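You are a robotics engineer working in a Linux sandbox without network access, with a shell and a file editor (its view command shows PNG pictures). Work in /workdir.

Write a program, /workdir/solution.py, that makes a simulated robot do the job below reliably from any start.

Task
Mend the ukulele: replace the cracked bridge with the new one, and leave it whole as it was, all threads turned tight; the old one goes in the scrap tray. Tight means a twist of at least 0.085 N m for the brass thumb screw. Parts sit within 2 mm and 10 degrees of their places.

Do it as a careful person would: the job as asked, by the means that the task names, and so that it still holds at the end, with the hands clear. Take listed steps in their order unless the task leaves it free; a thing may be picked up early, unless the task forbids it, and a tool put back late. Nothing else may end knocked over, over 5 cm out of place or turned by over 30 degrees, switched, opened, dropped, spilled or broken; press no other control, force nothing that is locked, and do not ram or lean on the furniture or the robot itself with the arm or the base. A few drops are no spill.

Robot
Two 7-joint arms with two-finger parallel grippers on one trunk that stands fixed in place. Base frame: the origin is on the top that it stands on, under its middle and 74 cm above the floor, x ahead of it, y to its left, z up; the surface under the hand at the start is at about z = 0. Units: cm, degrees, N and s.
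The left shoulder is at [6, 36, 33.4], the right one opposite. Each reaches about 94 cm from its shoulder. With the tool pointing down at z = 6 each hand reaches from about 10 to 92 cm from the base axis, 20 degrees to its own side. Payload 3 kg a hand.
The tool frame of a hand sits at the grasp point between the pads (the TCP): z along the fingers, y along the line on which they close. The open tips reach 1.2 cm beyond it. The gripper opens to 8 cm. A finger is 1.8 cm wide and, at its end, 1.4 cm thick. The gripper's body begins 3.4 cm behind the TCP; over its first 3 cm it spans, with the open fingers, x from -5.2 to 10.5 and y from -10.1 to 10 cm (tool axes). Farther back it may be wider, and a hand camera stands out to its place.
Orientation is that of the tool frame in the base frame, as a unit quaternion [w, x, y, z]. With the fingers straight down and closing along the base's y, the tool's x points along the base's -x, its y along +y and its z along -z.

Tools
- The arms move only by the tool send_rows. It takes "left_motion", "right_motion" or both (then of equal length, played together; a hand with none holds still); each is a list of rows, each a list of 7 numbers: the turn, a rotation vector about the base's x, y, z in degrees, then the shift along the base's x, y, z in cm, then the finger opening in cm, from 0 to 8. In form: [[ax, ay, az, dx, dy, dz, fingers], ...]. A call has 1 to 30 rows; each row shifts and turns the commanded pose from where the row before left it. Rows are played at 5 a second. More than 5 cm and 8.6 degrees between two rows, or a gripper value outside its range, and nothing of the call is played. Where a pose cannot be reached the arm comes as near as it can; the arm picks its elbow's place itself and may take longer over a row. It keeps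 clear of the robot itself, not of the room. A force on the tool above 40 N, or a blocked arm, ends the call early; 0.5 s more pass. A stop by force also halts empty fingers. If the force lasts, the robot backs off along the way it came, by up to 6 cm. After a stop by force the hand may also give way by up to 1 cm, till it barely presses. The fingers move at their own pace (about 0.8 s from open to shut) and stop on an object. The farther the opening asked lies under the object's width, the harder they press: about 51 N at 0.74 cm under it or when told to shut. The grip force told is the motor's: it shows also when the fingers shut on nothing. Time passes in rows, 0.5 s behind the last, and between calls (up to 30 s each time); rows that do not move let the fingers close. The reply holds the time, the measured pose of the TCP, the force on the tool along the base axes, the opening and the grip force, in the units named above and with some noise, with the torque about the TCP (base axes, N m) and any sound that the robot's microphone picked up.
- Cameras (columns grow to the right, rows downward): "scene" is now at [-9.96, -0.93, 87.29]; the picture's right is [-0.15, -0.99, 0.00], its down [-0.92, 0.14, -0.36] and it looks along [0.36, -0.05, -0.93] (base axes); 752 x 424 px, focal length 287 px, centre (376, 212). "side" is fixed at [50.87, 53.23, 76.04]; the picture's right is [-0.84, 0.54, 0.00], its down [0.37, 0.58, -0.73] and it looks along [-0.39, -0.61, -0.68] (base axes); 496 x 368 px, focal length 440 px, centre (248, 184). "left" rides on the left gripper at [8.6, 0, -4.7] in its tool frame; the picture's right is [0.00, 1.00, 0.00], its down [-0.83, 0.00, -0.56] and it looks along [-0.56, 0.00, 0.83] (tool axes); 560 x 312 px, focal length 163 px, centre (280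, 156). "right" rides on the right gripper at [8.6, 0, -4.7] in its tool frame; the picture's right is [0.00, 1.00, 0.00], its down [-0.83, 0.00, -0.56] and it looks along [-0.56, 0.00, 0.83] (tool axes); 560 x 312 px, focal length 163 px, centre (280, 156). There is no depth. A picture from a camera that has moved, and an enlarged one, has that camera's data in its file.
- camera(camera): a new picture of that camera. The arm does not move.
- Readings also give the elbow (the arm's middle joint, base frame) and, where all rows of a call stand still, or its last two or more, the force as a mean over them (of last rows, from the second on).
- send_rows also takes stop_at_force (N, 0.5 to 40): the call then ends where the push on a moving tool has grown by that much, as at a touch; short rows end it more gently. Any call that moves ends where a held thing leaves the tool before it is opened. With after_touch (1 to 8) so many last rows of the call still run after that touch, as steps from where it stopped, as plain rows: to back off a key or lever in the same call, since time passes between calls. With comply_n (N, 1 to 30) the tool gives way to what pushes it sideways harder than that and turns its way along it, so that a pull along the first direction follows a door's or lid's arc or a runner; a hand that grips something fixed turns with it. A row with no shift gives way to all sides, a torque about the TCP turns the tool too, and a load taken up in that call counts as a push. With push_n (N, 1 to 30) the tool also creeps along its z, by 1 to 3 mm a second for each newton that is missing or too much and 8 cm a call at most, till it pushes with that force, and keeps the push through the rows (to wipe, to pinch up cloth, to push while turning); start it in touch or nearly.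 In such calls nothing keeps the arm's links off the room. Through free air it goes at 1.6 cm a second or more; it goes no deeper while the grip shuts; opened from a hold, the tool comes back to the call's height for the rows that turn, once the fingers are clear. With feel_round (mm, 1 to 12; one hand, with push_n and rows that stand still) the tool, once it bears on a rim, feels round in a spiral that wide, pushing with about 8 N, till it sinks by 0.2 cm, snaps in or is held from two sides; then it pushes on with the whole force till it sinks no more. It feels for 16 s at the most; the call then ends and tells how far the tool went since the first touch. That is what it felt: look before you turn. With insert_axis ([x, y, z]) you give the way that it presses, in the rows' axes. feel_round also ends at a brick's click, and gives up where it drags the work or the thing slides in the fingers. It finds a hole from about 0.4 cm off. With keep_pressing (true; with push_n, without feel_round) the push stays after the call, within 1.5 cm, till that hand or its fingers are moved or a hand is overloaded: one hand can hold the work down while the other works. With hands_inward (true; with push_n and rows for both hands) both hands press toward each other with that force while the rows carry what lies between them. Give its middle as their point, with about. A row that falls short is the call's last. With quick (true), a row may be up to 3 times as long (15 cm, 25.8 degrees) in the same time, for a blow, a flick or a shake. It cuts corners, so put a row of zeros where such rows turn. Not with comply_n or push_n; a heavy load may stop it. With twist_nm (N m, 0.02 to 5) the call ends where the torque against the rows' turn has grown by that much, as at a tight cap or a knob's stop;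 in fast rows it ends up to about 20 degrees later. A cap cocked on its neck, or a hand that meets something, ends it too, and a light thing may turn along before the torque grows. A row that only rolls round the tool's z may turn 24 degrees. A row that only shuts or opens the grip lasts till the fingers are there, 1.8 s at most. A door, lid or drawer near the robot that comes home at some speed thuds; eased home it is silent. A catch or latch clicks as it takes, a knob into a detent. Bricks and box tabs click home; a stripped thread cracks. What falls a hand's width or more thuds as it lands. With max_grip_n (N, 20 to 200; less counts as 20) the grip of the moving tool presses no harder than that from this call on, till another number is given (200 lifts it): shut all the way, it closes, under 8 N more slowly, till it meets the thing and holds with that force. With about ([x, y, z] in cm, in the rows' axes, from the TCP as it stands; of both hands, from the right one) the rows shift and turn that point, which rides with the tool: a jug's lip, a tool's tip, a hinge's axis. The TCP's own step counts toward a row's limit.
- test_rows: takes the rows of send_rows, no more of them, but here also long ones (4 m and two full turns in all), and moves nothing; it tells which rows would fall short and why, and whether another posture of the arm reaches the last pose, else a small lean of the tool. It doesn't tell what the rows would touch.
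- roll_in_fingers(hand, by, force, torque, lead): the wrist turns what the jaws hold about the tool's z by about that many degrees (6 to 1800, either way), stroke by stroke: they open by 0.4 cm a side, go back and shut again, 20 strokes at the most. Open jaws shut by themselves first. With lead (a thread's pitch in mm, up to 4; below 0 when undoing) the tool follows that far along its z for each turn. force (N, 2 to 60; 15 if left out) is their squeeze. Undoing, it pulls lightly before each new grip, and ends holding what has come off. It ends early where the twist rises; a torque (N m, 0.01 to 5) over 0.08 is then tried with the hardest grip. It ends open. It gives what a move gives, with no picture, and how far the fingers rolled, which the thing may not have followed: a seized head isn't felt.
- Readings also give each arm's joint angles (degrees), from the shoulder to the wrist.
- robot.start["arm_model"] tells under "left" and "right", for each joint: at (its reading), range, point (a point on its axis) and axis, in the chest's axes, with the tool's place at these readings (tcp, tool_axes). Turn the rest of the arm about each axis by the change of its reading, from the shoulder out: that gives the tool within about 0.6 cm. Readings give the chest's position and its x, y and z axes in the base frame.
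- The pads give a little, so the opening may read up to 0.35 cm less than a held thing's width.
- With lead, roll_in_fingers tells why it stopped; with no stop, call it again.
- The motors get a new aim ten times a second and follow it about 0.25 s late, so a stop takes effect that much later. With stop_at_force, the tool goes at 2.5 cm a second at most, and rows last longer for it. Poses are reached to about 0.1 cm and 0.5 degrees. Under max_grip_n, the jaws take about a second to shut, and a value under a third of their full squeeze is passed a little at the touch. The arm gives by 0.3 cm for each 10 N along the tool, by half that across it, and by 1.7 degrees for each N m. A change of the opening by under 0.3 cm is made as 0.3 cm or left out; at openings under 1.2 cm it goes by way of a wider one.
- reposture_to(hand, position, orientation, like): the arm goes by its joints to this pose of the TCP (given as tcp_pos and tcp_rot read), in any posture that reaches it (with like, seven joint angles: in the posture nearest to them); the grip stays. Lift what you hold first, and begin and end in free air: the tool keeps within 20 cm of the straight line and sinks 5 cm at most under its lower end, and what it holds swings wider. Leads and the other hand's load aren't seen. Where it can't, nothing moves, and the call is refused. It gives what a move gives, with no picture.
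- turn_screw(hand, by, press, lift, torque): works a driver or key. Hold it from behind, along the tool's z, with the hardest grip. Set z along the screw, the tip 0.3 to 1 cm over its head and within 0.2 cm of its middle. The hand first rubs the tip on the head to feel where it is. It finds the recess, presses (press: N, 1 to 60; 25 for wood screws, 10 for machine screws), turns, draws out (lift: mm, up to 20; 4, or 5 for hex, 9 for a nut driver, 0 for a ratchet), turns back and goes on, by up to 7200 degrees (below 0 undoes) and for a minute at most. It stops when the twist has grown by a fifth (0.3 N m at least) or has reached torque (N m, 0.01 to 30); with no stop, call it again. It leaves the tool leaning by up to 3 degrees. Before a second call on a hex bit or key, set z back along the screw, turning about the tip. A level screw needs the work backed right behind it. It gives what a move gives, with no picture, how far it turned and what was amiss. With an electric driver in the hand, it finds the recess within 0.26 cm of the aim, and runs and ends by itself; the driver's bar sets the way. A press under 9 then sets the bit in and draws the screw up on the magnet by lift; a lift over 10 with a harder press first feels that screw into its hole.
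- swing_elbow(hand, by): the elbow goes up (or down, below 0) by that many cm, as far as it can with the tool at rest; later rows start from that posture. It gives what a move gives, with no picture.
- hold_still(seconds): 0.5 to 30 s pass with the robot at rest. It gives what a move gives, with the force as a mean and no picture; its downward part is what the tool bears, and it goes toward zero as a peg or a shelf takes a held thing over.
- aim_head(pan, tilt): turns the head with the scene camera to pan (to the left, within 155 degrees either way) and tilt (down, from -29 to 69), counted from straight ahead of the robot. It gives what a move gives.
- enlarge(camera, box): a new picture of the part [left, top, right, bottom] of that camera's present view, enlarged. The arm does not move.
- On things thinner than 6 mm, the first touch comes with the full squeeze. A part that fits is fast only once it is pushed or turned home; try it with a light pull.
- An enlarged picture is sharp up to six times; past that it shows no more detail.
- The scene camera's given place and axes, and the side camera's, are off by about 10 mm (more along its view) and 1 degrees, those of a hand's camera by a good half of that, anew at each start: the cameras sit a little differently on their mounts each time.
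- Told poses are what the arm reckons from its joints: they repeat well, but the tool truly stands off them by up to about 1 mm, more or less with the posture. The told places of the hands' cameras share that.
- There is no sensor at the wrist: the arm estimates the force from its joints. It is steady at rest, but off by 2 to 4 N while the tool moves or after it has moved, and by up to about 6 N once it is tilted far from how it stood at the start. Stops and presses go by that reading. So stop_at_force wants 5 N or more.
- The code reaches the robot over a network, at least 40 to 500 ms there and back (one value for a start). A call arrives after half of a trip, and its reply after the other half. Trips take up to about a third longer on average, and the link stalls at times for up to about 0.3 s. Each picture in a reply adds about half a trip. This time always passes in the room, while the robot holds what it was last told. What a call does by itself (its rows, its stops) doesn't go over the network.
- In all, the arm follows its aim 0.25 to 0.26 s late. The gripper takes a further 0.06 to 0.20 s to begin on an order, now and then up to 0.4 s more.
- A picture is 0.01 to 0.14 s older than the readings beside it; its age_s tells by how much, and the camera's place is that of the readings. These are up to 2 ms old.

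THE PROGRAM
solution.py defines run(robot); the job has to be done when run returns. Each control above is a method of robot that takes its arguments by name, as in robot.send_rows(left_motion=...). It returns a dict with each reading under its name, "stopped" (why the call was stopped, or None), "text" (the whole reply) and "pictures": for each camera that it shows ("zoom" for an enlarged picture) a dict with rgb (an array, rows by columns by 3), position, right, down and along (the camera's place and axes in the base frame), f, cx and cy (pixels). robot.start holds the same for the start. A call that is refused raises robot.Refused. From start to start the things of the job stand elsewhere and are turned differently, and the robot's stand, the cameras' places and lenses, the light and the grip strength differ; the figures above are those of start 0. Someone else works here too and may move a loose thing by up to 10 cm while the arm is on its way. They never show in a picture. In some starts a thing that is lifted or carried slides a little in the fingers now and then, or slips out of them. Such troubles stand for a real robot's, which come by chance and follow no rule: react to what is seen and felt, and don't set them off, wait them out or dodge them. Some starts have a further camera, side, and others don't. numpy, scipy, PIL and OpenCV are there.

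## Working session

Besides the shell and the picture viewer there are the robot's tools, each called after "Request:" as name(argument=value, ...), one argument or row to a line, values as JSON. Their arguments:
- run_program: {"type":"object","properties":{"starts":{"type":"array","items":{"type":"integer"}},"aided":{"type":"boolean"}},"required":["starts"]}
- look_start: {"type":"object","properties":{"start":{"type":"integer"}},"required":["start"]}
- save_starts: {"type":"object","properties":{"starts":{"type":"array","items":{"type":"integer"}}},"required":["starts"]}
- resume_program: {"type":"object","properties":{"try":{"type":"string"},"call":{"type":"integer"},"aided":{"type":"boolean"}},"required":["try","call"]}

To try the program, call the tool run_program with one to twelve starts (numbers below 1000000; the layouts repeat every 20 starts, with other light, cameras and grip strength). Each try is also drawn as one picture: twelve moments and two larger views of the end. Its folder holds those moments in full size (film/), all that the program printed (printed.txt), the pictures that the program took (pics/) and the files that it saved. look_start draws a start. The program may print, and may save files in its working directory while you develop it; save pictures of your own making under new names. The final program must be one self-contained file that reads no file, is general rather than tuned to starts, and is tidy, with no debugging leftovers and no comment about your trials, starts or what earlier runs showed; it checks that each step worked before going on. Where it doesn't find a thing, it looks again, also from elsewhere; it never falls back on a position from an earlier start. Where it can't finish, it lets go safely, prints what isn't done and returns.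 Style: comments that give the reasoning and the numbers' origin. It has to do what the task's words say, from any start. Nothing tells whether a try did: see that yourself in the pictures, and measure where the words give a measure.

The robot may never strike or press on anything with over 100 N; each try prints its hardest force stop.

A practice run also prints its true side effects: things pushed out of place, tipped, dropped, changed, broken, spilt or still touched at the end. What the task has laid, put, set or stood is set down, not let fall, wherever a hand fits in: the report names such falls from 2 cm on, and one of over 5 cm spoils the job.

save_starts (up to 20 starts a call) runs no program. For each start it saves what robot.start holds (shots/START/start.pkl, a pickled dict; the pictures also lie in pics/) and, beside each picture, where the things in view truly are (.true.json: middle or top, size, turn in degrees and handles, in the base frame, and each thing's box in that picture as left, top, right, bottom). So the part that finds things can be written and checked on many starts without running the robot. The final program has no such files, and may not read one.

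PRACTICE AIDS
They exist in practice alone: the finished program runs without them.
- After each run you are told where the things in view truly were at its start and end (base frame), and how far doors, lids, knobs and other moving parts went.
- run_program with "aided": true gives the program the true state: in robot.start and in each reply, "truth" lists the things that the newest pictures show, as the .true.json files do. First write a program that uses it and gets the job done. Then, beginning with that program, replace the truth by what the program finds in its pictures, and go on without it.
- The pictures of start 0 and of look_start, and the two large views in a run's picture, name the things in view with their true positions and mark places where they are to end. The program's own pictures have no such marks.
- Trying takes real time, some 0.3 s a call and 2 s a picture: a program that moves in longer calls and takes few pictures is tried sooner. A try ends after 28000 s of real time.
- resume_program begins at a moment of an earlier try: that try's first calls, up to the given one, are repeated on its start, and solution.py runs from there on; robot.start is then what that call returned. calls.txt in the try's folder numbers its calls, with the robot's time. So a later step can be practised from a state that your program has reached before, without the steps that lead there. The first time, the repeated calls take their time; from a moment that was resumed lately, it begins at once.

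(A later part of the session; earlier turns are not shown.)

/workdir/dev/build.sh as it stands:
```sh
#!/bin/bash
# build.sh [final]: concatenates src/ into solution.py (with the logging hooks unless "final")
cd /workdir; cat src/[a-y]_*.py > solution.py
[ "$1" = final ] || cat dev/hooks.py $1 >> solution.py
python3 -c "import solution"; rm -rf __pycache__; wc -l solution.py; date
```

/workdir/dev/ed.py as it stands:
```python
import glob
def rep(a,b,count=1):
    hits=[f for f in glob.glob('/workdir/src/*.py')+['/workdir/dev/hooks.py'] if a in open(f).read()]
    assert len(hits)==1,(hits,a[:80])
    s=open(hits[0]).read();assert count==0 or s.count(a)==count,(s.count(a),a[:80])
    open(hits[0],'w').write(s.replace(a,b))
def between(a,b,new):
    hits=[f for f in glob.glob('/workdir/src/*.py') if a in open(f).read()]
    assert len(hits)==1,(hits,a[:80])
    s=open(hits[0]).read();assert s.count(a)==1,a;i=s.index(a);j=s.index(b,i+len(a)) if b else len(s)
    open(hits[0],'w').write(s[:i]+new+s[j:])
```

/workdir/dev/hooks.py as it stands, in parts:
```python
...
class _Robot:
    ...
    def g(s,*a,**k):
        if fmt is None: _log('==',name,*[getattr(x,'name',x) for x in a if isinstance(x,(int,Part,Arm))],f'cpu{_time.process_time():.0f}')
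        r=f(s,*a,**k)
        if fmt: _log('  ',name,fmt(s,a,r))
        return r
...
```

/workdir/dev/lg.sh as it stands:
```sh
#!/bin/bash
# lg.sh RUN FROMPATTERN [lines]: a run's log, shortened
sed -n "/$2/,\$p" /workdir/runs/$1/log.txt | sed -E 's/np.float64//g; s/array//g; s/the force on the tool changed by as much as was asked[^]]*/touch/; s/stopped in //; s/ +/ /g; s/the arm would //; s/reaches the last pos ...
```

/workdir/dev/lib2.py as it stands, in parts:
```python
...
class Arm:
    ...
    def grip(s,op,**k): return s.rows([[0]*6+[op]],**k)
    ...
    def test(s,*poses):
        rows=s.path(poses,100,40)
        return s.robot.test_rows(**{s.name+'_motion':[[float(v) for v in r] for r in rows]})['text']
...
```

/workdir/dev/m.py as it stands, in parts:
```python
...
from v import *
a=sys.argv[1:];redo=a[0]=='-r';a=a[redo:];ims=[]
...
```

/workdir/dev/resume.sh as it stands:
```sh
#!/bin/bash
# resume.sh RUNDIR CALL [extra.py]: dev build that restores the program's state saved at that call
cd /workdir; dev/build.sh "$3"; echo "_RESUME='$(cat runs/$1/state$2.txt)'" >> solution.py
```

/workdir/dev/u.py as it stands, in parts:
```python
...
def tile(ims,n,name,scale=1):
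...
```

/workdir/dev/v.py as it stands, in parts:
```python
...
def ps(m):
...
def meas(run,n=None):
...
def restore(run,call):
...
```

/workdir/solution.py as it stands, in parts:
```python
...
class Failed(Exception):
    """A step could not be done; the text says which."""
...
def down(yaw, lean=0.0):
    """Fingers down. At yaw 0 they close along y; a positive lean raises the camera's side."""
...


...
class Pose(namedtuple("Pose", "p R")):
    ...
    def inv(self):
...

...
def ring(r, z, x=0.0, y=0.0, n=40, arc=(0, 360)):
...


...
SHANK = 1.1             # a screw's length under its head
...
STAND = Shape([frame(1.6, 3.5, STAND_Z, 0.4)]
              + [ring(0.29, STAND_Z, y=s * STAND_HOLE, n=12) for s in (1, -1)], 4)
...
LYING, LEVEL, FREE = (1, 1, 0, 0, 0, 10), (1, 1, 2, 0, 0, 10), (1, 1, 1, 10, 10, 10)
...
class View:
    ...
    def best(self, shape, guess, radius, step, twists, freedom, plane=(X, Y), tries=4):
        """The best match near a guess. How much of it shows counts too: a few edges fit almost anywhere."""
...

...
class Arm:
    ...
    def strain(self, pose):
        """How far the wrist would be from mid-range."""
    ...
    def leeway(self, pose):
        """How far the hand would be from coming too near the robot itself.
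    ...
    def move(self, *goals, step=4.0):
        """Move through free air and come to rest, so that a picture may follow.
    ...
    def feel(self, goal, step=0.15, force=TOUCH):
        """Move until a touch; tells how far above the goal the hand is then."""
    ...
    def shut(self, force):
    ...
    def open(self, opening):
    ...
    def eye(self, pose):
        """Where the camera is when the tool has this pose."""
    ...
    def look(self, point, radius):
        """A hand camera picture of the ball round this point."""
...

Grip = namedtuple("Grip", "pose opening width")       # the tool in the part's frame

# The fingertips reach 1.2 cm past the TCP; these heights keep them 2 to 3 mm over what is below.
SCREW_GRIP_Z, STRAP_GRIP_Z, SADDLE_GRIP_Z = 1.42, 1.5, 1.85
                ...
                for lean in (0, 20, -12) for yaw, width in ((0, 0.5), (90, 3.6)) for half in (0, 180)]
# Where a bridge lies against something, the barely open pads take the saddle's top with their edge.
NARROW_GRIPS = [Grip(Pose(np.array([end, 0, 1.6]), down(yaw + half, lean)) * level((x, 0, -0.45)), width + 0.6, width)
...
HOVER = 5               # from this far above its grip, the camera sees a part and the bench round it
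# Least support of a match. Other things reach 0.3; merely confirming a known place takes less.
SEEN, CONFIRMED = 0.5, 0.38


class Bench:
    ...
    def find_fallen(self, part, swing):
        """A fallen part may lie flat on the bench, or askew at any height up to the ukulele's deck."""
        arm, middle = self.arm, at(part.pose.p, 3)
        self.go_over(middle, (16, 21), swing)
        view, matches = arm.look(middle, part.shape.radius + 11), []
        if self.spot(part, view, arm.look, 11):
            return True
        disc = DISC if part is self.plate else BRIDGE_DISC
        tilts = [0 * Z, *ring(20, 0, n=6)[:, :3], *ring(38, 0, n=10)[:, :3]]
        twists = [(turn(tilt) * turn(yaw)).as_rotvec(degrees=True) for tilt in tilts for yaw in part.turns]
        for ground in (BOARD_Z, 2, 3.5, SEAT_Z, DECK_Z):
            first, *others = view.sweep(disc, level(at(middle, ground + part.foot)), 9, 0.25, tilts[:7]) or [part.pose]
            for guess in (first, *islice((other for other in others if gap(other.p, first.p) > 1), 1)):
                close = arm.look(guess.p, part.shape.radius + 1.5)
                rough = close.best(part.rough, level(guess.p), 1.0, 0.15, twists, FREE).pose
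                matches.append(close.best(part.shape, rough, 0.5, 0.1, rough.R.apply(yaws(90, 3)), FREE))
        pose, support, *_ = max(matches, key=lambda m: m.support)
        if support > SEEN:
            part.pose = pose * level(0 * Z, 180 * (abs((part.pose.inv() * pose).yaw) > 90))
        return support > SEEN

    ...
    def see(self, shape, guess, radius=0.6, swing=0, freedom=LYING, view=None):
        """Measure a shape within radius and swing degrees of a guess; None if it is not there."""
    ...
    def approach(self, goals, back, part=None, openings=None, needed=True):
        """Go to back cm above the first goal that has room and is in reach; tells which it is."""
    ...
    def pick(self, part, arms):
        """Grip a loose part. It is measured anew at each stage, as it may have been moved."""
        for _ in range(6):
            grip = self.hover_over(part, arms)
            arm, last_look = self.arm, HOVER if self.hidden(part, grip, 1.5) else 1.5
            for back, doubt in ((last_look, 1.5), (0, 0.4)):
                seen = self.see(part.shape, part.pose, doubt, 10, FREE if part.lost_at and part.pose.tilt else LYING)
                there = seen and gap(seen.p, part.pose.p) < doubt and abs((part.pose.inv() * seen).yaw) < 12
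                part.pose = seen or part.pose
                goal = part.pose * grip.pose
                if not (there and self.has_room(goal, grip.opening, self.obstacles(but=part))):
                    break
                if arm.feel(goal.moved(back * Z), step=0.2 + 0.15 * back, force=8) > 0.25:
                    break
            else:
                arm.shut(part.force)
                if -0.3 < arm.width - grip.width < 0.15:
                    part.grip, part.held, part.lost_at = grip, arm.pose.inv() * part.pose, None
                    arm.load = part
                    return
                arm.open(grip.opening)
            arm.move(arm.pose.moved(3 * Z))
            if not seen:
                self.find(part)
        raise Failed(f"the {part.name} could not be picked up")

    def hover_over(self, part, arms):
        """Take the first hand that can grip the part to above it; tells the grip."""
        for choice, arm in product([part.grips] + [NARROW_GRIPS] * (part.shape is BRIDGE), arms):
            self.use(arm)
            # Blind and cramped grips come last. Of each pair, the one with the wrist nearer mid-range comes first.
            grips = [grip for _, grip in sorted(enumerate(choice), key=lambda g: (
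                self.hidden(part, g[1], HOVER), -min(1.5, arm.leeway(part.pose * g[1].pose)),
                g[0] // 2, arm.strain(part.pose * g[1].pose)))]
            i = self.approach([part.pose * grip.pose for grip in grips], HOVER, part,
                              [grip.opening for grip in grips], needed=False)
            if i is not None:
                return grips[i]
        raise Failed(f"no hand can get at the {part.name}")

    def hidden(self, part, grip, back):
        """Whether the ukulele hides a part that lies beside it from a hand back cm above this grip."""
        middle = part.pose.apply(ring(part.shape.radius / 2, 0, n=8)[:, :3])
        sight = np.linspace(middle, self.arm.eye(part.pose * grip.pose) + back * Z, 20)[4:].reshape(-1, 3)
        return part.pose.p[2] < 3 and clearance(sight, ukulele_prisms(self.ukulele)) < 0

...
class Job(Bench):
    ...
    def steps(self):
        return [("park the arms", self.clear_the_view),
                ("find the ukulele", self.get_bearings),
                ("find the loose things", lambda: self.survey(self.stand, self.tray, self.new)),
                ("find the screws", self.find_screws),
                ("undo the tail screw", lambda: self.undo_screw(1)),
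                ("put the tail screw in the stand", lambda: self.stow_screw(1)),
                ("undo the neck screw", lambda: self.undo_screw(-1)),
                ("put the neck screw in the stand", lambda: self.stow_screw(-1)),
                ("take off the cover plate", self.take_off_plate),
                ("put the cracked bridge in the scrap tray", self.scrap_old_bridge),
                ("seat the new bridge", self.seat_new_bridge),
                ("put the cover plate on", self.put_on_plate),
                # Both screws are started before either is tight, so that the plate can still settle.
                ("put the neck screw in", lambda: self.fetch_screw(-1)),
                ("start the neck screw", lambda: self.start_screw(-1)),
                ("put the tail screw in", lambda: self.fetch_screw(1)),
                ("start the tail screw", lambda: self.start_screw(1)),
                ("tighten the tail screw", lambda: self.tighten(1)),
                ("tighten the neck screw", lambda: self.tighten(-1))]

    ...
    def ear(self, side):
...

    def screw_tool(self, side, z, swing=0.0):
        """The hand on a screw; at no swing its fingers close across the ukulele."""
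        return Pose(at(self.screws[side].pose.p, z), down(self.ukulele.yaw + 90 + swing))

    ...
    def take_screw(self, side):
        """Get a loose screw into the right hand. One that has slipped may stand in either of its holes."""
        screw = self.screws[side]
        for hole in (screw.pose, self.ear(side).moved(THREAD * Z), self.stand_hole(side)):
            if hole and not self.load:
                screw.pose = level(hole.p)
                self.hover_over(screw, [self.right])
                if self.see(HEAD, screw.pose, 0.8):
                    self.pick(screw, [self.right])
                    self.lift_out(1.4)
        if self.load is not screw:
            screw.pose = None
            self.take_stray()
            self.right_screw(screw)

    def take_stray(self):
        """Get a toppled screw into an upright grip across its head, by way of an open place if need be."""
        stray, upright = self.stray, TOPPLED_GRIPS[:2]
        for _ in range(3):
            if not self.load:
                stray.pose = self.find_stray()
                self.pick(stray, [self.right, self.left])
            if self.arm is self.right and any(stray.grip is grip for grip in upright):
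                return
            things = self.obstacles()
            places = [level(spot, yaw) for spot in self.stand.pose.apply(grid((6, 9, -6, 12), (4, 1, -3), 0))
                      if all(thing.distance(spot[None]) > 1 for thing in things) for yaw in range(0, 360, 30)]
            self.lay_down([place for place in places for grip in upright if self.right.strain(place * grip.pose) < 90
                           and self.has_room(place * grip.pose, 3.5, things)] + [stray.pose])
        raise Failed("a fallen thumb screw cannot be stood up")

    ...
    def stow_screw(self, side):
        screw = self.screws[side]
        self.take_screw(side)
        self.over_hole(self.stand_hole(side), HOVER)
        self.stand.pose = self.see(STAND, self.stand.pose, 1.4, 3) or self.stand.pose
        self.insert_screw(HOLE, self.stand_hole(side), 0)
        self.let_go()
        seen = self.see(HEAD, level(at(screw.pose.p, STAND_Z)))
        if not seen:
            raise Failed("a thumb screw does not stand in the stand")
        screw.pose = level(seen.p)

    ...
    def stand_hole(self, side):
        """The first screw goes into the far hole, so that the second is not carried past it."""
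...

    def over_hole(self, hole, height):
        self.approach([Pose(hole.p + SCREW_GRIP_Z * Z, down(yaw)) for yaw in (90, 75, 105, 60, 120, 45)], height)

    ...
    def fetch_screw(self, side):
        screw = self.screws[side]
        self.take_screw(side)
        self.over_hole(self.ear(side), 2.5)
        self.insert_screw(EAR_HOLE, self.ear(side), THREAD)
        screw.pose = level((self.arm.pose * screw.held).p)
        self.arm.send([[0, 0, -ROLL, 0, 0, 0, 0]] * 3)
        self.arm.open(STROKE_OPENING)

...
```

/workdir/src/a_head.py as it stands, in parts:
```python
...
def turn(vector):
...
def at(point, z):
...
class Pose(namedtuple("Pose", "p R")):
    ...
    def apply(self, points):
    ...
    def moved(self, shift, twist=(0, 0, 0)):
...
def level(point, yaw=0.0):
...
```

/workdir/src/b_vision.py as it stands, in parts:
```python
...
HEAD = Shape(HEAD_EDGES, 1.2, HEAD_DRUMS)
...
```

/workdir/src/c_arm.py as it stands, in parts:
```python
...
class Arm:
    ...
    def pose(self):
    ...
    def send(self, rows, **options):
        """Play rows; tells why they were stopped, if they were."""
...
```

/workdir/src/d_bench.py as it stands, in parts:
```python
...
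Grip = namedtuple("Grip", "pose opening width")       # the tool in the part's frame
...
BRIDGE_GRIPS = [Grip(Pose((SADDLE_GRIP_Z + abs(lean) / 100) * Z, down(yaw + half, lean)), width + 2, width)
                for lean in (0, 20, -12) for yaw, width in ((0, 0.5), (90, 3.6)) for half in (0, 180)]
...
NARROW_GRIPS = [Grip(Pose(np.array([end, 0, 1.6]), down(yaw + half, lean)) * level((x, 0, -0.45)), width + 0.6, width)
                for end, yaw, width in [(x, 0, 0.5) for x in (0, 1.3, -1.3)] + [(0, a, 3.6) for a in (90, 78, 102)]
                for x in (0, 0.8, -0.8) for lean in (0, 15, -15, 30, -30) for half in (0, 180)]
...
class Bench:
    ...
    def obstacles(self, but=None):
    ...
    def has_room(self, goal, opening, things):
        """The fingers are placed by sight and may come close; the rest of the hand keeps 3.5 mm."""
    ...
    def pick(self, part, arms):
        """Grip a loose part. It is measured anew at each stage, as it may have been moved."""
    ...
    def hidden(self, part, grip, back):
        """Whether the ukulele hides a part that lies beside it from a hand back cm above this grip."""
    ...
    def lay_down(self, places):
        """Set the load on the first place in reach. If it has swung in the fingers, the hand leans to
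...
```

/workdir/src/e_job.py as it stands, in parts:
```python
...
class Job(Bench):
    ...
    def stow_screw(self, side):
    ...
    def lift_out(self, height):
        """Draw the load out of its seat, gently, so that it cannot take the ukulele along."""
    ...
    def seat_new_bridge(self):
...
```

```bash
cd /workdir && dev/lg.sh 040_start184 "STEP seat" 12; grep find_leaflets runs/040_start184/log.txt | cut -c1-200; dev/lg.sh 040_start199 "STEP tighten the neck" 12; cd dev; python3 - <<'E'
from v import *
ims=[meas('040_start191',n)['view'].rgb for n in (63,65,66)]
fs=sorted(glob.glob('/workdir/runs/040_start184/pics/*_zoom.png'))[-3:]
ims+=[cv2.imread(f)[...,::-1].copy() for f in fs]
tile([cv2.resize(i,(560,312)) for i in ims],3,'t')
E
```

```text
513#196 #### STEP seat the new bridge
515#197 == pick new bridge cpu116
532#204 approach (0, 'right', ([33.98, 16.25, 6.85]), ([74., -0., 0., 0.]), [57, 32, 5, 117, -5, 32, -9])
532#205 m078_BRIDGE r 1.5 ly [37.56 16.17 0. ] y82.7 t0.0 s0.11
534#206 == find new bridge cpu116
534#208 m079_BRIDGE r 1.0 ly [39.65 15.17 0. ] y77.1 t0.0 s0.75
534#208 approach (None, 'right', ([33.96, 16.21, 9.92]), ([74., -0., 0., 0.]), [56, 28, 6, 118, -5, 35, -9])
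547#213 approach (None, 'left', ([31.97, 2.71, 44.17]), ([-52., 0., 0., -0.]), [52, -25, 0, 128, 0, 77, 0])
559#218 approach (None, 'right', ([31.99, -2.72, 44.17]), ([52., -0., -0., -0.]), [51, -25, 1, 128, 0, 77, 0])
570#223 approach (None, 'left', ([32.07, 2.79, 44.22]), ([-52., -0., -0., -0.]), [52, -25, 0, 128, 0, 77, 0])
570#223 XXXX Failed('no hand can get at the new bridge') ['seat_new_bridge', 'pick', 'hover_over']
570#223 == pick new bridge cpu118
52#29    find_leaflets (['[54.18 -2.3   0.  ] y1.1 t0.0', '[63.63 49.05  0.  ] y-1.2 t0.0'], [])
385#147    find_leaflets (['[54.22 -2.29  0.  ] y1.1 t0.0', '[63.62 49.04  0.  ] y-1.1 t0.0'], [])
848#333 #### STEP tighten the neck screw
850#335 approach (0, 'right', ([21.8 , -9.5 , 10.04]), ([21., -0., 0., -0.]), [34, -8, 29, 172, 14, 15, 29])
852#337 m104_HEAD r 0.8 lev [21.93 -9.46 6.47] y-0.0 t0.0 s0.88
852#337 screw_height 0.173
896#346 ! send_rows ['row 11 (right hand): the force on the tool passed its limit at 40 N (the readings are from after th'] [21.9, -9.45, 7.76] [2.0, -2.4, 0.1] 1.22
896#346 XXXX Failed('the hand met something while turning a thumb screw') ['tighten', 'spin']
902#349 approach (0, 'right', ([21.94, -9.42, 10.08]), ([21., -0., 0., -0.]), [18, -9, 48, 171, 25, 17, 22])
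904#351 m105_HEAD r 0.8 lev [21.84 -9.46 6.3 ] y-0.0 t0.0 s0.79
904#351 screw_height -0.0
940#361 shut (([21.88, -9.42, 7.74]), 1.24, 43.3)
941#362 ! send_rows ['row 2 (right hand): the torque grew by the amount asked; the commanded pose is now the measured one'] [21.88, -9.4, 7.73] [3.7, -2.9, -0.7] 1.27
942#363 bears_twist True
```

View /workdir/pics/t.png

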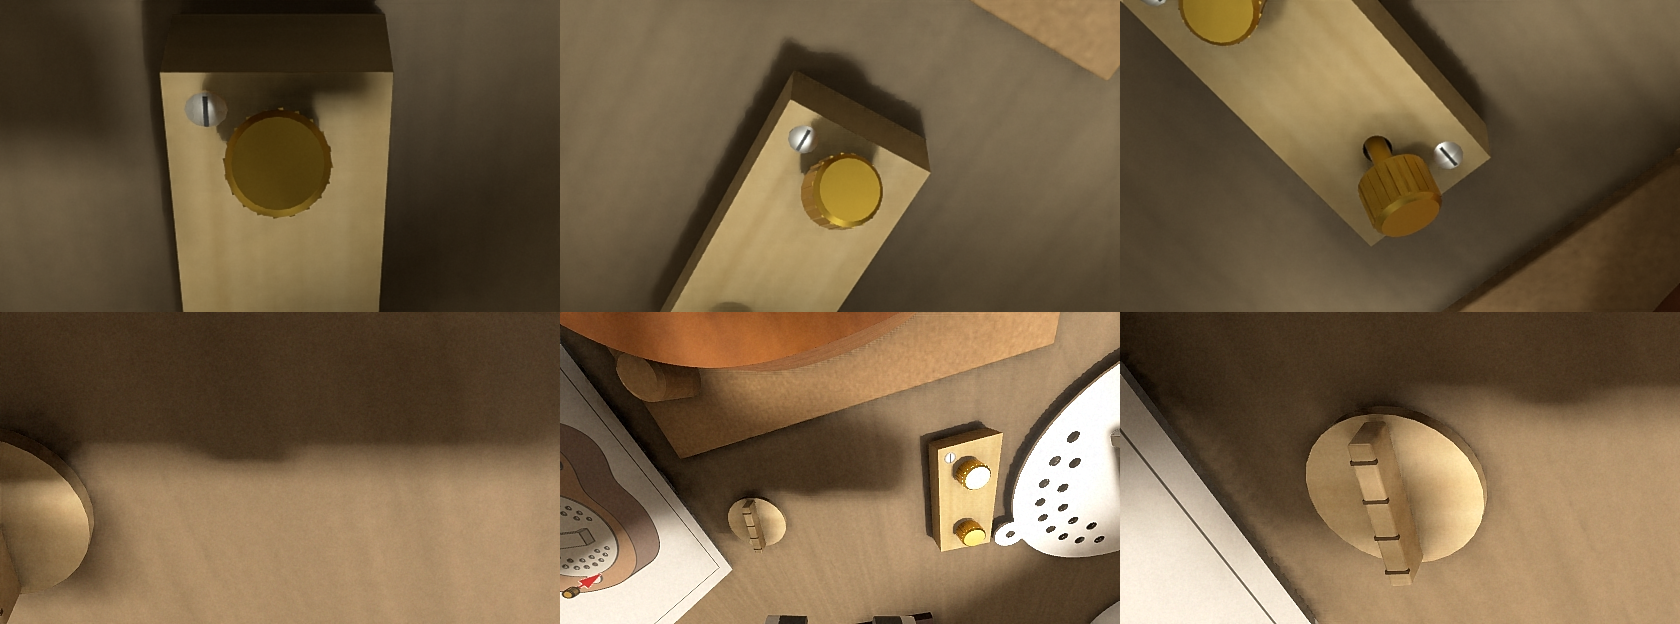

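```bash
cd /workdir/dev
cat > t26.py <<'E'
from v import *
from multiprocessing import Pool
j=restore('040_start184',196);c=j.ukulele.p;j.arm=j.right
def fam(skews,rolls,ends):
    return [Grip(Pose(1.1*Z,turn(s*Z)*turn(r*g.pose.R.apply(X)))*g.pose.moved(-1.1*Z),g.opening+abs(s)/35,g.width) for g in BRIDGE_GRIPS if (g.width>1)==ends for s in skews for r in rolls]
F=dict(o=BRIDGE_GRIPS,s=fam((20,-20,40,-40),(0,),False),r=[Grip(g.pose.moved(.3*Z),*g[1:]) for g in fam((0,20,-20,40,-40),(10,-10),False)],e=[Grip(g.pose.moved(.3*Z),4.6,3.6) for g in fam((0,),(8,-8),True)],n=NARROW_GRIPS[:120])
def cell(a):
    leaf,dx,dy=a;j.leaflets=[level((c[0]+leaf[0],c[1]+leaf[1],0))];out=''
    for yaw in range(0,180,15):
        p=j.new;p.pose=level((c[0]+dx,c[1]+dy,0),yaw);things=j.obstacles(but=p)
        out+=next((k for k,gs in F.items() if any(j.has_room(p.pose*g.pose,g.opening,things) and not j.hidden(p,g,5) for g in gs)),'#')
    return out
with Pool(2) as P_:
  for leaf in ((12.5,0),(12.5,4),(16,4)):
    print('leaflet',leaf);xs=(-1.5,leaf[0]-9,leaf[0]-7,leaf[0]-6,leaf[0]-5,leaf[0]-4,leaf[0]-3);print('',*xs,sep='\t\t')
    for dy in (14,15.5,17,19,22): print(dy,*P_.map(cell,[(leaf,dx,dy) for dx in xs]),sep='\t')
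E
time OMP_NUM_THREADS=1 OPENBLAS_NUM_THREADS=1 timeout 570 python3 t26.py; cd ..; for r in runs/0{18,23,25,26,31,35,36,40}_*; do grep -A3 "== find " $r/log.txt | grep -q . && echo "$r $(grep -B3 -A4 '== find ' $r/log.txt | grep -E 'approach|== find|r 1.0 ly' | head -3 | sed -E 's/array//g;s/\), \(\[.*//;s/  +/ /g' | tr '\n' ' ' | cut -c1-190)"; done | grep -v -E "03[56]_"
```

```text
leaflet (12.5, 0)
		-1.5		3.5		5.5		6.5		7.5		8.5		9.5
14	ooooooooooss	rrsorssrrorr	rrorrreerrrr	rrrsrreerrrr	rrrrr#eerrrr	rrrr###e#rrr	#rrr###e##rr
15.5	srooooooooss	ssoossssoors	rsorrserorrr	rsrsrseerrrs	sorrsreorrrr	rorrreeorrrr	rrrrr##e##rr
17	srroooooooss	ssooosssooos	ssosssrrorrs	ssosssrrorrs	sosssreorrss	rosrreeorrsr	rrrrr##e#nrr
19	ssooooooooos	soooossoooos	sooosssoooss	sooosssoooss	oosooroosoos	oossrooossoo	rrrrrenenrrr
22	oooooooooooo	oooooooooooo	oooooooooooo	oooooooooooo	oooooooooooo	oooooooooooo	rssorrerrosr
leaflet (12.5, 4)
		-1.5		3.5		5.5		6.5		7.5		8.5		9.5
14	ooooooooooss	rrsorssrrorr	rrorrreerrrr	rrrsrreerrrr	rrrrr#ee#rrr	rrrr###e#rrr	#rrr###e##rr
15.5	srooooooooss	ssoossssoors	rsorrseeorrr	rsrsrseerrrs	sorrsreo#rrr	rorrr#eo#rrr	rrrrr##e##rr
17	srroooooooss	ssooosssooos	ssosssreorrs	ssosssreorrs	sosssreorrss	rosrreeo#rsr	rrrrr##e##rr
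19	ssooooooooos	soooossoooos	soosssroorss	soosssroorss	oosssroossss	oossrooossso	rrrrrene##rr
22	oooooooooooo	oooooooooooo	oooooooooooo	oooooooooooo	oosooooosooo	oossrooossoo	rrrrrenerrrr
leaflet (16, 4)
		-1.5		7		9		10		11		12		13
14	ooooooooooss	sooosssooors	soossreoorss	sossssrorrss	oossrroonrss	orss##oenrss	nrrr##ne#rrr
15.5	srooooooooss	soooossoooos	soosssroorss	sossssrorrss	oossrroonsss	oossr#oonsss	rrrrr#ne#rrr
17	srroooooooss	soooossoooos	soosssroorss	oossssoorsss	oosssooorsso	oossrooonsso	rrrrrnne#rrr
19	ssooooooooos	ooooosooooos	ooosooooosoo	ooosooooosoo	oosssooossso	oossrooossso	rrrrrnne#rrr
22	oooooooooooo	oooooooooooo	oooooooooooo	oooooooooooo	oosooooosooo	oossrooossoo	rrrrrenerrrr
runs/025_start63 563#219 approach (0, 'right', ([ 4.99, 18.56, 7.48] 566#221 == find cover plate cpu84 566#223 m083_PLATE r 1.0 ly [-2.05 15.03 0.8 ] y-66.1 t0.0 s0.98 ([-2.1, 15.0, 1.1], -156.0, 0) 
runs/025_start78 580#217 approach (0, 'right', ([11.07, 17.53, 7.33] 583#219 == find cover plate cpu88 583#221 m085_PLATE r 1.0 ly [ 2.75 16.16 0.8 ] y-67.4 t0.0 s0.93 ([2.6, 16.2, 1.1], -158.0, 0) 
runs/025_start79 573#221 approach (0, 'right', ([ 5.97, 16.44, 7.36] 576#223 == find cover plate cpu95 576#225 m085_PLATE r 1.0 ly [-1.35 11.41 0.8 ] y-65.9 t0.0 s0.97 ([-1.4, 11.4, 1.1], -155.0, 0) 
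runs/026_start104 589#232 approach (0, 'right', ([31.98, -2.23, 16.31] 592#234 == find cover plate cpu104 592#236 m086_PLATE r 1.0 ly [26.27 0.75 0.8 ] y-28.5 t0.0 s0.11 
runs/031_start112 551#210 approach (3, 'right', ([33.19, 22.47, 6.86] 553#212 == find new bridge cpu96 553#214 m081_BRIDGE r 1.0 ly [39.43 23.94 0. ] y86.1 t0.0 s0.71 
runs/031_start142 662#267 approach (0, 'right', ([25.86, 14.47, 7.94] 664#269 == find thumb screw cpu107 667#271 approach (0, 'right', ([25.87, 14.52, 8.04] 
runs/031_start143 527#220 approach (5, 'right', ([27.66, 20.87, 7.09] 528#222 == find new bridge cpu92 534#224 approach (0, 'right', ([22.03, 3.05, 19.05] 
runs/031_start150 536#228 approach (0, 'right', ([ 6.05, 17.42, 7.27] 538#230 == find cover plate cpu92 538#232 m085_PLATE r 1.0 ly [-3.32 15.36 0.8 ] y-66.3 t0.0 s0.98 
runs/040_start184 532#204 approach (0, 'right', ([33.98, 16.25, 6.85] 534#206 == find new bridge cpu116 534#208 m079_BRIDGE r 1.0 ly [39.65 15.17 0. ] y77.1 t0.0 s0.75 
runs/040_start189 633#223 approach (0, 'right', ([11.07, 17.44, 7.27] 635#225 == find cover plate cpu111 635#227 m085_PLATE r 1.0 ly [ 4.85 21.6 0.8 ] y-65.1 t0.0 s0.90 
runs/040_start191 779#367 approach (0, 'right', ([20.8 , 18.59, 8.04] 780#369 == find fallen thumb screw cpu155 
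real	1m12.305s
user	1m40.915s
sys	0m0.162s
```

```bash
cd /workdir/dev && python3 - <<'E'
from ed import *
rep('''Grip = namedtuple("Grip", "pose opening width")       # the tool in the part's frame

''','''class Grip(namedtuple("Grip", "pose opening width twist", defaults=[level(0 * Z)])):
    """pose is the tool in the part's frame, once the closing fingers have turned the part by twist."""

    def on(self, part):
        return part.pose * self.twist * self.pose


''')
rep('''# Where a bridge lies against something,''','''# Between the ukulele and a leaflet the hand may only fit askew. The bridge then turns into line,
# as long as the pads' edges meet the saddle's faces: up to 52 degrees.
BRIDGE_GRIPS += [Grip(pose.moved(abs(roll) / 40 * Z), width + 1.3 + abs(skew) / 25, width,
                      level(1.2 * Z, skew) * Pose(0 * Z, turn(roll * (X if width < 1 else Y))) * level(-1.2 * Z))
                 for roll in (0, 10, -10) for skew in (0, 20, -20, 40, -40) for pose, _, width, _ in BRIDGE_GRIPS
                 if (width < 1 if skew else roll)]
# Where a bridge lies against something,''')
rep('goal = part.pose * grip.pose\n','goal = grip.on(part)\n')
rep('grip, arm.pose.inv() * part.pose, None','grip, arm.pose.inv() * part.pose * grip.twist, None')
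rep('''-min(1.5, arm.leeway(part.pose * g[1].pose)),
                g[0] // 2, arm.strain(part.pose * g[1].pose)))]''','''-min(1.5, arm.leeway(g[1].on(part))),
                g[0] // 2, arm.strain(g[1].on(part))))]''')
rep('[part.pose * grip.pose for grip in grips], HOVER','[grip.on(part) for grip in grips], HOVER')
rep('self.arm.eye(part.pose * grip.pose)','self.arm.eye(grip.on(part))')
rep('''        tilts = [0 * Z, *ring(20, 0, n=6)[:, :3], *ring(38, 0, n=10)[:, :3]]
''','')
rep('for tilt in tilts for yaw','for tilt in TILTS for yaw')
rep('tilts[:7]','TILTS[:7]')
rep('''SEEN, CONFIRMED = 0.5, 0.38
''','''SEEN, CONFIRMED = 0.5, 0.38
TILTS = [0 * Z, *ring(20, 0, n=6)[:, :3], *ring(38, 0, n=10)[:, :3]]      # what to try on a fallen part
''')
rep('''                ("find the screws", self.find_screws),
''','''                ("find the screws", self.find_screws),
                ("measure the screw stand", self.measure_stand),
''')
rep('''    def screw_tool(self''','''    def measure_stand(self):
        self.over_hole(self.stand_hole(1), 7)
        seen = self.see(STAND, self.stand.pose, 1.4, 5) or self.see(STAND, self.stand.pose, 11, 90)
        if not seen:
            raise Failed("the screw stand is not in sight")
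        self.stand.pose = seen

    def screw_tool(self''')
rep('''                self.hover_over(screw, [self.right])
                if self.see(HEAD, screw.pose, 0.8):
''','''                if screw.lost_at:
                    self.straighten(screw)
                self.hover_over(screw, [self.right])
                if self.see(HEAD, screw.pose, 0.8):
''')
rep('''    def take_stray(self):''','''    def straighten(self, screw):
        """A screw that has dropped into a hole may be stuck askew. Of two squeezes across each other,
        the first swings its lean along the pads and the second pushes it upright, so that it sinks.
        """
        arm = self.right
        self.hover_over(screw, [arm])
        view = arm.look(screw.pose.p, 2.5)
        if any(view.best(HEAD, screw.pose.moved(dz * Z), 0.7, 0.1, TILTS, FREE).support > SEEN for dz in (0.2, 0.7)):
            for yaw in (135, 45):
                goal = Pose(screw.pose.p + (SCREW_GRIP_Z + 0.2) * Z, down(self.ukulele.yaw + yaw))
                self.approach([goal], 2, screw, [4.4])
                if arm.feel(goal) < 0.25:
                    arm.shut(20)
                    arm.open(4.4)
                arm.move(goal.moved(2 * Z))

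    def take_stray(self):''')
rep('''        self.take_screw(side)
        self.over_hole(self.stand_hole(side), HOVER)
        self.stand.pose = self.see(STAND, self.stand.pose, 1.4, 3) or self.stand.pose
''','''        if self.load is screw:      # it has missed the hole before
            self.measure_stand()
        self.take_screw(side)
        self.over_hole(self.stand_hole(side))
''')
rep('def over_hole(self, hole, height):','def over_hole(self, hole, height=SHANK + 1.2):')
rep('self.over_hole(self.ear(side), 2.5)','self.over_hole(self.ear(side))')
E
cd ..; dev/build.sh final; awk 'length>120' solution.py; cat dev/drop.py dev/x_screwdrop.py; cd dev; python3 - <<'E'
from v import *
for run,n in (('040_start191',63),('040_start191',61),('040_start191',62),('040_start191',58),('040_start193',58)):
    d=meas(run,n);print(run,n,[ps(d['view'].best(HEAD,d['guess'].moved(dz*Z),.7,.1,TILTS,FREE)) for dz in(.2,.7)])
E
```

```text
1569 solution.py
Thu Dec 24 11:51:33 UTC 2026
# simulated slip-outs: opens the fingers at a random row of a carry
import random as _rd, os as _os
_D=dict(plan={},done=set(),step='')
_att3=Job.attempt
def _att4(j,name,step):
    _D['step']=name;return _att3(j,name,step)
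Job.attempt=_att4
_mv=Arm.move
def _mv2(s,*goals,step=4.0):
    name=_D['step']
    if s.load and len(goals)>2 and name not in _D['done'] and name in _D['plan']:
        _D['done'].add(name);rows=s.rows(s.way(goals,step))+[[0]*7]*2;k=int(_D['plan'][name]*(len(rows)-2))
        w=s.width+1.3
        rows=[list(r) for r in rows[:k+2]]
        for r in rows[max(0,k-1):]: r[6]=w
        load,s.load=s.load,None;s.send(rows);s.load=load;_log('SIMDROP',name,k,s.pose.p)
        s.send([[0]*7])
    return _mv(s,*goals,step=step)
Arm.move=_mv2
def _steps(j,f=Job.steps):
    out=f(j)[:5]
    for k in range(5):
        n=f'stow{k}';_D['plan'][n]=_rd.uniform(.1,1);out.append((n,lambda:j.stow_screw(1)))
        n=f'fetch{k}';_D['plan'][n]=_rd.uniform(.1,1);out.append((n,lambda:j.fetch_screw(1)))
        out.append(('unthread',lambda:j.spin(1,.5,200)))
    return out[:12]
Job.steps=_steps
_rs=Job.right_screw
def _rs2(j,s):
    _rs(j,s);j.measure_load(SCREW)
Job.right_screw=_rs2
040_start191 63 ['[20.977 19.131  2.093] yaw 3.4 tilt 38.7 sup 0.87', '[20.947 19.16   2.113] yaw -11.4 tilt 40.9 sup 0.90']
040_start191 61 ['[26.777 -5.611  7.984] yaw 5.6 tilt 48.2 sup 0.33', '[27.675 -3.984  7.25 ] yaw 0.6 tilt 43.0 sup 0.24']
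040_start191 62 ['[26.777 -5.593  7.955] yaw 5.6 tilt 48.5 sup 0.34', '[26.325 -3.814  7.006] yaw 3.8 tilt 42.0 sup 0.21']
040_start191 58 ['[27.046 -4.465  6.898] yaw -0.0 tilt 0.4 sup 0.87', '[27.045 -4.47   6.908] yaw -0.1 tilt 0.4 sup 0.87']
040_start193 58 ['[26.902 -4.495  6.931] yaw -0.0 tilt 0.4 sup 0.84', '[26.902 -4.5    6.939] yaw -0.0 tilt 0.5 sup 0.84']
```

```bash
cd /workdir/dev && python3 - <<'E'
from ed import *
between('''    def straighten(self, screw):''','''    def take_stray(self):''','''    def straighten(self, screw):
        """A screw that has dropped into a hole may be stuck askew. The fingers close in on it from two
        directions and rise as they do, along the arc of its head, until it is upright and sinks.
        """
        arm = self.right
        self.hover_over(screw, [arm])
        view = arm.look(screw.pose.p, 2.5)
        if any(view.best(HEAD, screw.pose.moved(dz * Z), 0.7, 0.1, TILTS, FREE).support > SEEN for dz in (0.2, 0.7)):
            for yaw in (135, 45):       # both miss the other screw in the stand
                goal = Pose(screw.pose.p + SCREW_GRIP_Z * Z, down(self.ukulele.yaw + yaw))
                self.approach([goal], 2.5, screw, [4.0])
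                if arm.feel(goal) < 0.25:
                    arm.send([[0, 0, 0, 0, 0, 0.2, width] for width in np.linspace(3.6, 1.6, 6)], stop_at_force=10)
                    arm.open(4.0)
                arm.move(goal.moved(2.5 * Z))

''')
E
cat > x_191.py <<'E'


def _xsteps(j,f=Job.steps):
    def st():
        j.screws[-1].lost_at=j.screws[-1].pose;j.stow_screw(-1)
    return [("put the neck screw in the stand",st)]
Job.steps=_xsteps
E
cd ..; dev/resume.sh 040_start191 114 dev/x_191.py; sed -n '125,129p' runs/040_start191/calls.txt
```

```text
1676 solution.py
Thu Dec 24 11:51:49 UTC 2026
125 353.6 s send_rows
126 353.8 s test_rows
127 357.0 s send_rows
128 358.3 s send_rows
129 358.6 s test_rows
```

Request:
resume_program(
  try="040_start191",
  call=127,
)

```text
start 191: the program ran to its end; ended at 438 s after 55 calls; force stops 0; side effects: none; picture: runs/041_start191/film.png
truly, at the start (base frame, cm): new bridge middle [42.0, 17.2, 0.8], turned 131.0 degrees; cover plate middle [27.0, 3.0, 6.6], turned -90.0 degrees; brass thumb screw middle [27.0, 10.3, 6.2], turned -90.0 degrees; brass thumb screw middle [27.0, -4.3, 6.2], turned -90.0 degrees; cracked bridge middle [27.0, 3.0, 5.8], turned -90.0 degrees; scrap tray top [19.0, -20.5, 0.4], turned 90.0 degrees; resonator leaflet middle [48.3, -10.5, 13.3], turned -92.0 degrees; pickup leaflet middle [57.9, 55.0, 13.3], turned -90.0 degrees; black screw coil middle [37.5, 44.0, 0.6], turned -90.0 degrees; polish bottle middle [32.5, -48.5, 4.1], turned -90.0 degrees; resonator ukulele middle [27.0, -12.7, 3.9], turned -90.0 degrees; duster middle [48.9, -59.3, 2.5], its own corners [[50.1, -49.6, 0.1], [45.9, -58.3, 0.1], [48.8, -65.9, 0.1], [47.7, -55.4, 4.2]], 16% lying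 open; scrap tray middle [19.0, -20.5, 1.1], turned -90.0 degrees; oil vial middle [26.0, -49.5, 3.0], turned -90.0 degrees; open nickel cover middle [38.0, 55.0, 0.9], turned -90.0 degrees
truly, at the end (base frame, cm): new bridge middle [42.0, 17.2, 0.8], turned 131.0 degrees; cover plate middle [26.9, 2.9, 6.6], turned -89.0 degrees; brass thumb screw middle [21.0, 23.6, 1.6], turned 108.0 degrees; brass thumb screw middle [21.0, 19.5, 1.6], turned 169.0 degrees; cracked bridge middle [27.0, 2.9, 5.8], turned -89.0 degrees; scrap tray top [19.0, -20.5, 0.4], turned 90.0 degrees
```

```bash
cd /workdir; dev/lg.sh 041_start191 "STEP put" 60 | grep -v approach | cut -c1-110 | sed -n '8,20p'; cat > dev/x_grips2.py <<'E'


def _xsteps(j):
    out=[]
    def seat():
        new=j.new;p=new.pose;j.seat_new_bridge()
        print('ok',j.arm.name,(p.p-j.ukulele.p)[:2].round(1),round(p.yaw),'twist',new.grip.twist.R.as_rotvec(degrees=True).round(0),'lean',round(180-new.grip.pose.tilt),new.grip.width,'held',new.held.p.round(2))
    def back(dx,dy,yaw):
        def step():
            new=j.new;c=j.ukulele.p;home=new.pose;place=level((c[0]+dx,c[1]+dy,0),yaw)
            if not j.load: j.pick(new,[j.right]);j.lift_out(.8)
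            j.lay_down([place*level(0*Z,h) for h in(0,180)]);j.bridge_rest=None
            new.pose=level(at(new.pose.p,0),new.pose.yaw)
        return step
    def forced(test):
        def step():
            j.new.grips=[g for g in BRIDGE_GRIPS if test(*np.abs(g.twist.R.as_rotvec(degrees=True)),180-g.pose.tilt,g.width)]
            try: seat()
            finally: j.new.grips=BRIDGE_GRIPS
        return step
    out.append(("seat the new bridge",seat))
    for k,t in enumerate([lambda x,y,z,l,w:z>30,lambda x,y,z,l,w:z>30 and l>15,lambda x,y,z,l,w:z>15 and 10<l<14,lambda x,y,z,l,w:x>5 and z<5,lambda x,y,z,l,w:x>5 and z>30,lambda x,y,z,l,w:x>5 and z>30 and l>15,lambda x,y,z,l,w:y>5 and w>1 and l>15]):
        out+=[(f"back {k}",back(3,22,25*k)),(f"seat {k}",forced(t))]
    return out
Job.steps=_xsteps
E
dev/resume.sh 040_start184 196 dev/x_grips2.py
```

```text
373#130 m007_HEAD r 0.7 free [20.98 19.05 2.11] y2.5 t34.8 s0.86
401#145 m008_HEAD r 0.8 ly [20.98 19.49 1.6 ] y-0.1 t0.0 s0.84
401#145 == pick thumb screw cpu2
403#148 m009_HEAD r 1.5 ly [21.01 19.48 1.6 ] y-0.1 t0.0 s0.89
406#150 m010_HEAD r 0.4 ly [21. 19.47 1.6 ] y-0.2 t0.0 s0.83
411#152 shut (([21.04, 19.44, 3.03]), 1.29, 27.5)
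417#157 m011_SCREW r 1.0 free [21.03 19.59 3.58] y-0.5 t1.8 s0.82
417#157 measure_load (([-0.1 , -0.06, 1.43]), ([ 0.41, -0.1 , 15.77]))
417#158 m012_HOLE r 0.5 ly [21.01 19.55 1.6 ] y-0.0 t0.0 s0.89
420#160 line_up [0.01 0.01 1.51]
426#162 set_down ((-0.03), '[21.01 19.58 1.57] y-15.9 t0.2')
428#165 m013_HEAD r 0.6 ly [21.03 19.51 1.6 ] y-0.1 t0.0 s0.83
428#165 #### STEP get the hands clear
1694 solution.py
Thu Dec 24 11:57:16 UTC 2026
```

Request:
resume_program(
  try="040_start184",
  call=196,
)

```text
start 184: the program ran to its end; ended at 851 s after 207 calls; force stops 0; side effects: none; picture: runs/042_start184/film.png
truly, at the start (base frame, cm): new bridge middle [33.8, 16.3, 0.8], turned -15.0 degrees; cover plate middle [32.0, -2.0, 6.6], turned -90.0 degrees; brass thumb screw middle [32.0, 5.3, 6.2], turned -90.0 degrees; brass thumb screw middle [32.0, -9.3, 6.2], turned -90.0 degrees; cracked bridge middle [32.0, -2.0, 5.8], turned -90.0 degrees; scrap tray top [24.0, -25.5, 0.4], turned 90.0 degrees; resonator leaflet middle [53.8, -2.1, 13.3], turned -88.0 degrees; polish bottle middle [37.5, -53.5, 4.1], turned -90.0 degrees; resonator ukulele middle [32.0, -17.7, 3.9], turned -90.0 degrees; scrap tray middle [24.0, -25.5, 1.1], turned -90.0 degrees
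truly, at the end (base frame, cm): new bridge middle [31.9, -1.9, 5.8], turned -90.0 degrees; cover plate middle [16.0, 17.4, 1.1], turned -155.0 degrees; brass thumb screw middle [25.9, 18.6, 1.6], turned 91.0 degrees; brass thumb screw middle [26.0, 14.6, 1.6], turned 110.0 degrees; cracked bridge middle [22.9, -25.4, 1.2], turned -59.0 degrees; scrap tray top [24.0, -25.5, 0.4], turned 90.0 degrees
Could not seat the new bridge: the new bridge does not go into its ring
ok right [ 7.9 16.9] 75 twist [0. 0. 0.] lean 12 3.6 held [ 0.53 -0.    1.96]
ok right [ 3. 22.] -180 twist [ 0.  0. 40.] lean 0 0.5 held [-0.04 -0.03  1.89]
ok right [ 3.1 22. ] 25 twist [ 0.  0. 40.] lean 20 0.5 held [-0.81  0.01  1.9 ]
ok right [ 2.9 22.1] 50 twist [  0.   0. -20.] lean 12 0.5 held [ 0.42 -0.01  1.94]
Could not back 3: the right hand cannot get to [35. 20.  2.]
Could not back 3: the right hand cannot get to [35. 20.  2.]
Could not back 3: the right hand cannot get to [35. 20.  2.]
Could not back 3: the right hand cannot get to [35. 20.  2.]
Not done: back 3; seat 3; back 4; seat 4; back 5; seat 5; back 6; seat 6
```

```bash
cd /workdir; dev/lg.sh 042_start184 "STEP seat the new" 30 | cut -c1-150; dev/lg.sh 042_start184 "STEP back 3" 9 | tail -3
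```

```text
0#196 #### STEP seat the new bridge
514#197 == pick new bridge cpu1
532#204 approach (0, 'right', ([34. , 16.21, 6.9 ]), ([74., -0., 0., -0.]), [57, 31, 5, 117, -4, 32, -10])
532#205 m001_BRIDGE r 1.5 ly [37.82 16.05 0. ] y71.9 t0.0 s0.08
533#206 == find new bridge cpu1
533#208 m002_BRIDGE r 1.0 ly [39.69 15.11 0. ] y75.8 t0.0 s0.74
539#210 approach (47, 'right', ([39.75, 15.29, 7.15]), ([-13., -13., -9., 0.]), [74, 37, -16, 107, -6, 44, 79])
539#211 m003_BRIDGE r 1.5 ly [39.68 15.08 0. ] y75.9 t0.0 s0.68
542#213 m004_BRIDGE r 0.4 ly [39.73 15.06 0. ] y75.4 t0.0 s0.62
547#215 shut (([39.79, 15.33, 2.35]), 3.62, 26.8)
552#217 approach (0, 'right', ([32.03, -2.24, 14.07]), ([90., 12., -0., -0.]), [48, -1, 6, 156, 25, 16, -60])
552#218 m005_WELL r 0.8 ly [31.89 -2.06 6.3 ] y0.1 t0.0 s0.77
556#220 m006_BRIDGE r 1.0 free [31.91 -1.58 6.59] y151.9 t19.3 s0.43
556#220 measure_load (([0.11, 0.03, 2.57]), ([ 8.82, 19.39, 26.62]))
556#220 XXXX Failed('the new bridge does not go into its ring') ['seat', 'seat_new_bridge']
561#222 approach (1, 'right', ([39.69, 15.08, 7.27]), ([ 16., 4., -12., -0.]), [76, 33, -18, 120, 3, 20, 43])
561#223 m007_BRIDGE r 1.0 free [38.61 14.89 3.76] y85.0 t23.9 s0.56
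561#223 measure_load (([1.8 , 0.09, 3.2 ]), ([ 4.29, 24.1 , 19.93]))
567#227 line_up [0.06 0.07 1.39]
571#228 ! send_rows ['row 17 (right hand): touch] [39.77, 15.18, 2.31] [-2.4, 0.3, 2.3] 3.62
571#228 set_down ((0.09), '[39.77 15.19 0.09] y105.2 t0.3')
574#230 == pick new bridge cpu5
576#232 approach (10, 'right', ([39.72, 15.15, 7.1 ]), ([ 15., 3., -11., -0.]), [75, 33, -17, 119, 2, 20, 44])
576#233 m008_BRIDGE r 1.5 ly [39.71 15.06 0.09] y106.8 t0.3 s0.66
580#235 m009_BRIDGE r 0.4 ly [39.72 15.08 0.09] y102.8 t0.3 s0.69
584#237 shut (([39.82, 15.07, 2.06]), 3.62, 26.4)
589#239 approach (0, 'right', ([31.84, -2.1 , 13.98]), ([90., 12., -0., 0.]), [50, 0, 4, 156, 27, 15, -61])
589#240 m010_WELL r 0.8 ly [31.89 -2.02 6.3 ] y0.2 t0.0 s0.78
592#242 m011_BRIDGE r 1.0 free [31.81 -2. 6.85] y-178.1 t0.5 s0.76
592#242 measure_load (([ 0.53, -0. , 1.96]), ([ 0.25, 0.16, -1.94]))
827#390 XXXX Failed('the right hand cannot get to [35. 20. 2.]') ['step', 'lay_down', 'approach']
827#390 XXXX Failed('the right hand cannot get to [35. 20. 2.]') ['step', 'lay_down', 'approach']
827#390 XXXX Failed('the right hand cannot get to [35. 20. 2.]') ['step', 'lay_down', 'approach']
```

```bash
cd /workdir/dev; python3 m.py 3 1 042_start184:6,7,11; grep -n -A3 "STEP back 3" ../runs/042_start184/log.txt | cut -c1-150;  grep -A12 "STEP back 3" ../runs/042_start184/log.txt | grep -c short
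```

```text
121:813#381 #### STEP back 3
122-815#382 == pick new bridge cpu16
123-817#384    approach (0, 'right', array([31.97, -1.83, 11.86]), array([180.,   0.,   0.,   0.]), [76, 5, -23, 151, 5, 24, -131])
124-817#385     m041_BRIDGE r 1.5 ly [31.96 -1.84  5.  ] y0.4 t0.0 s0.86
0
```

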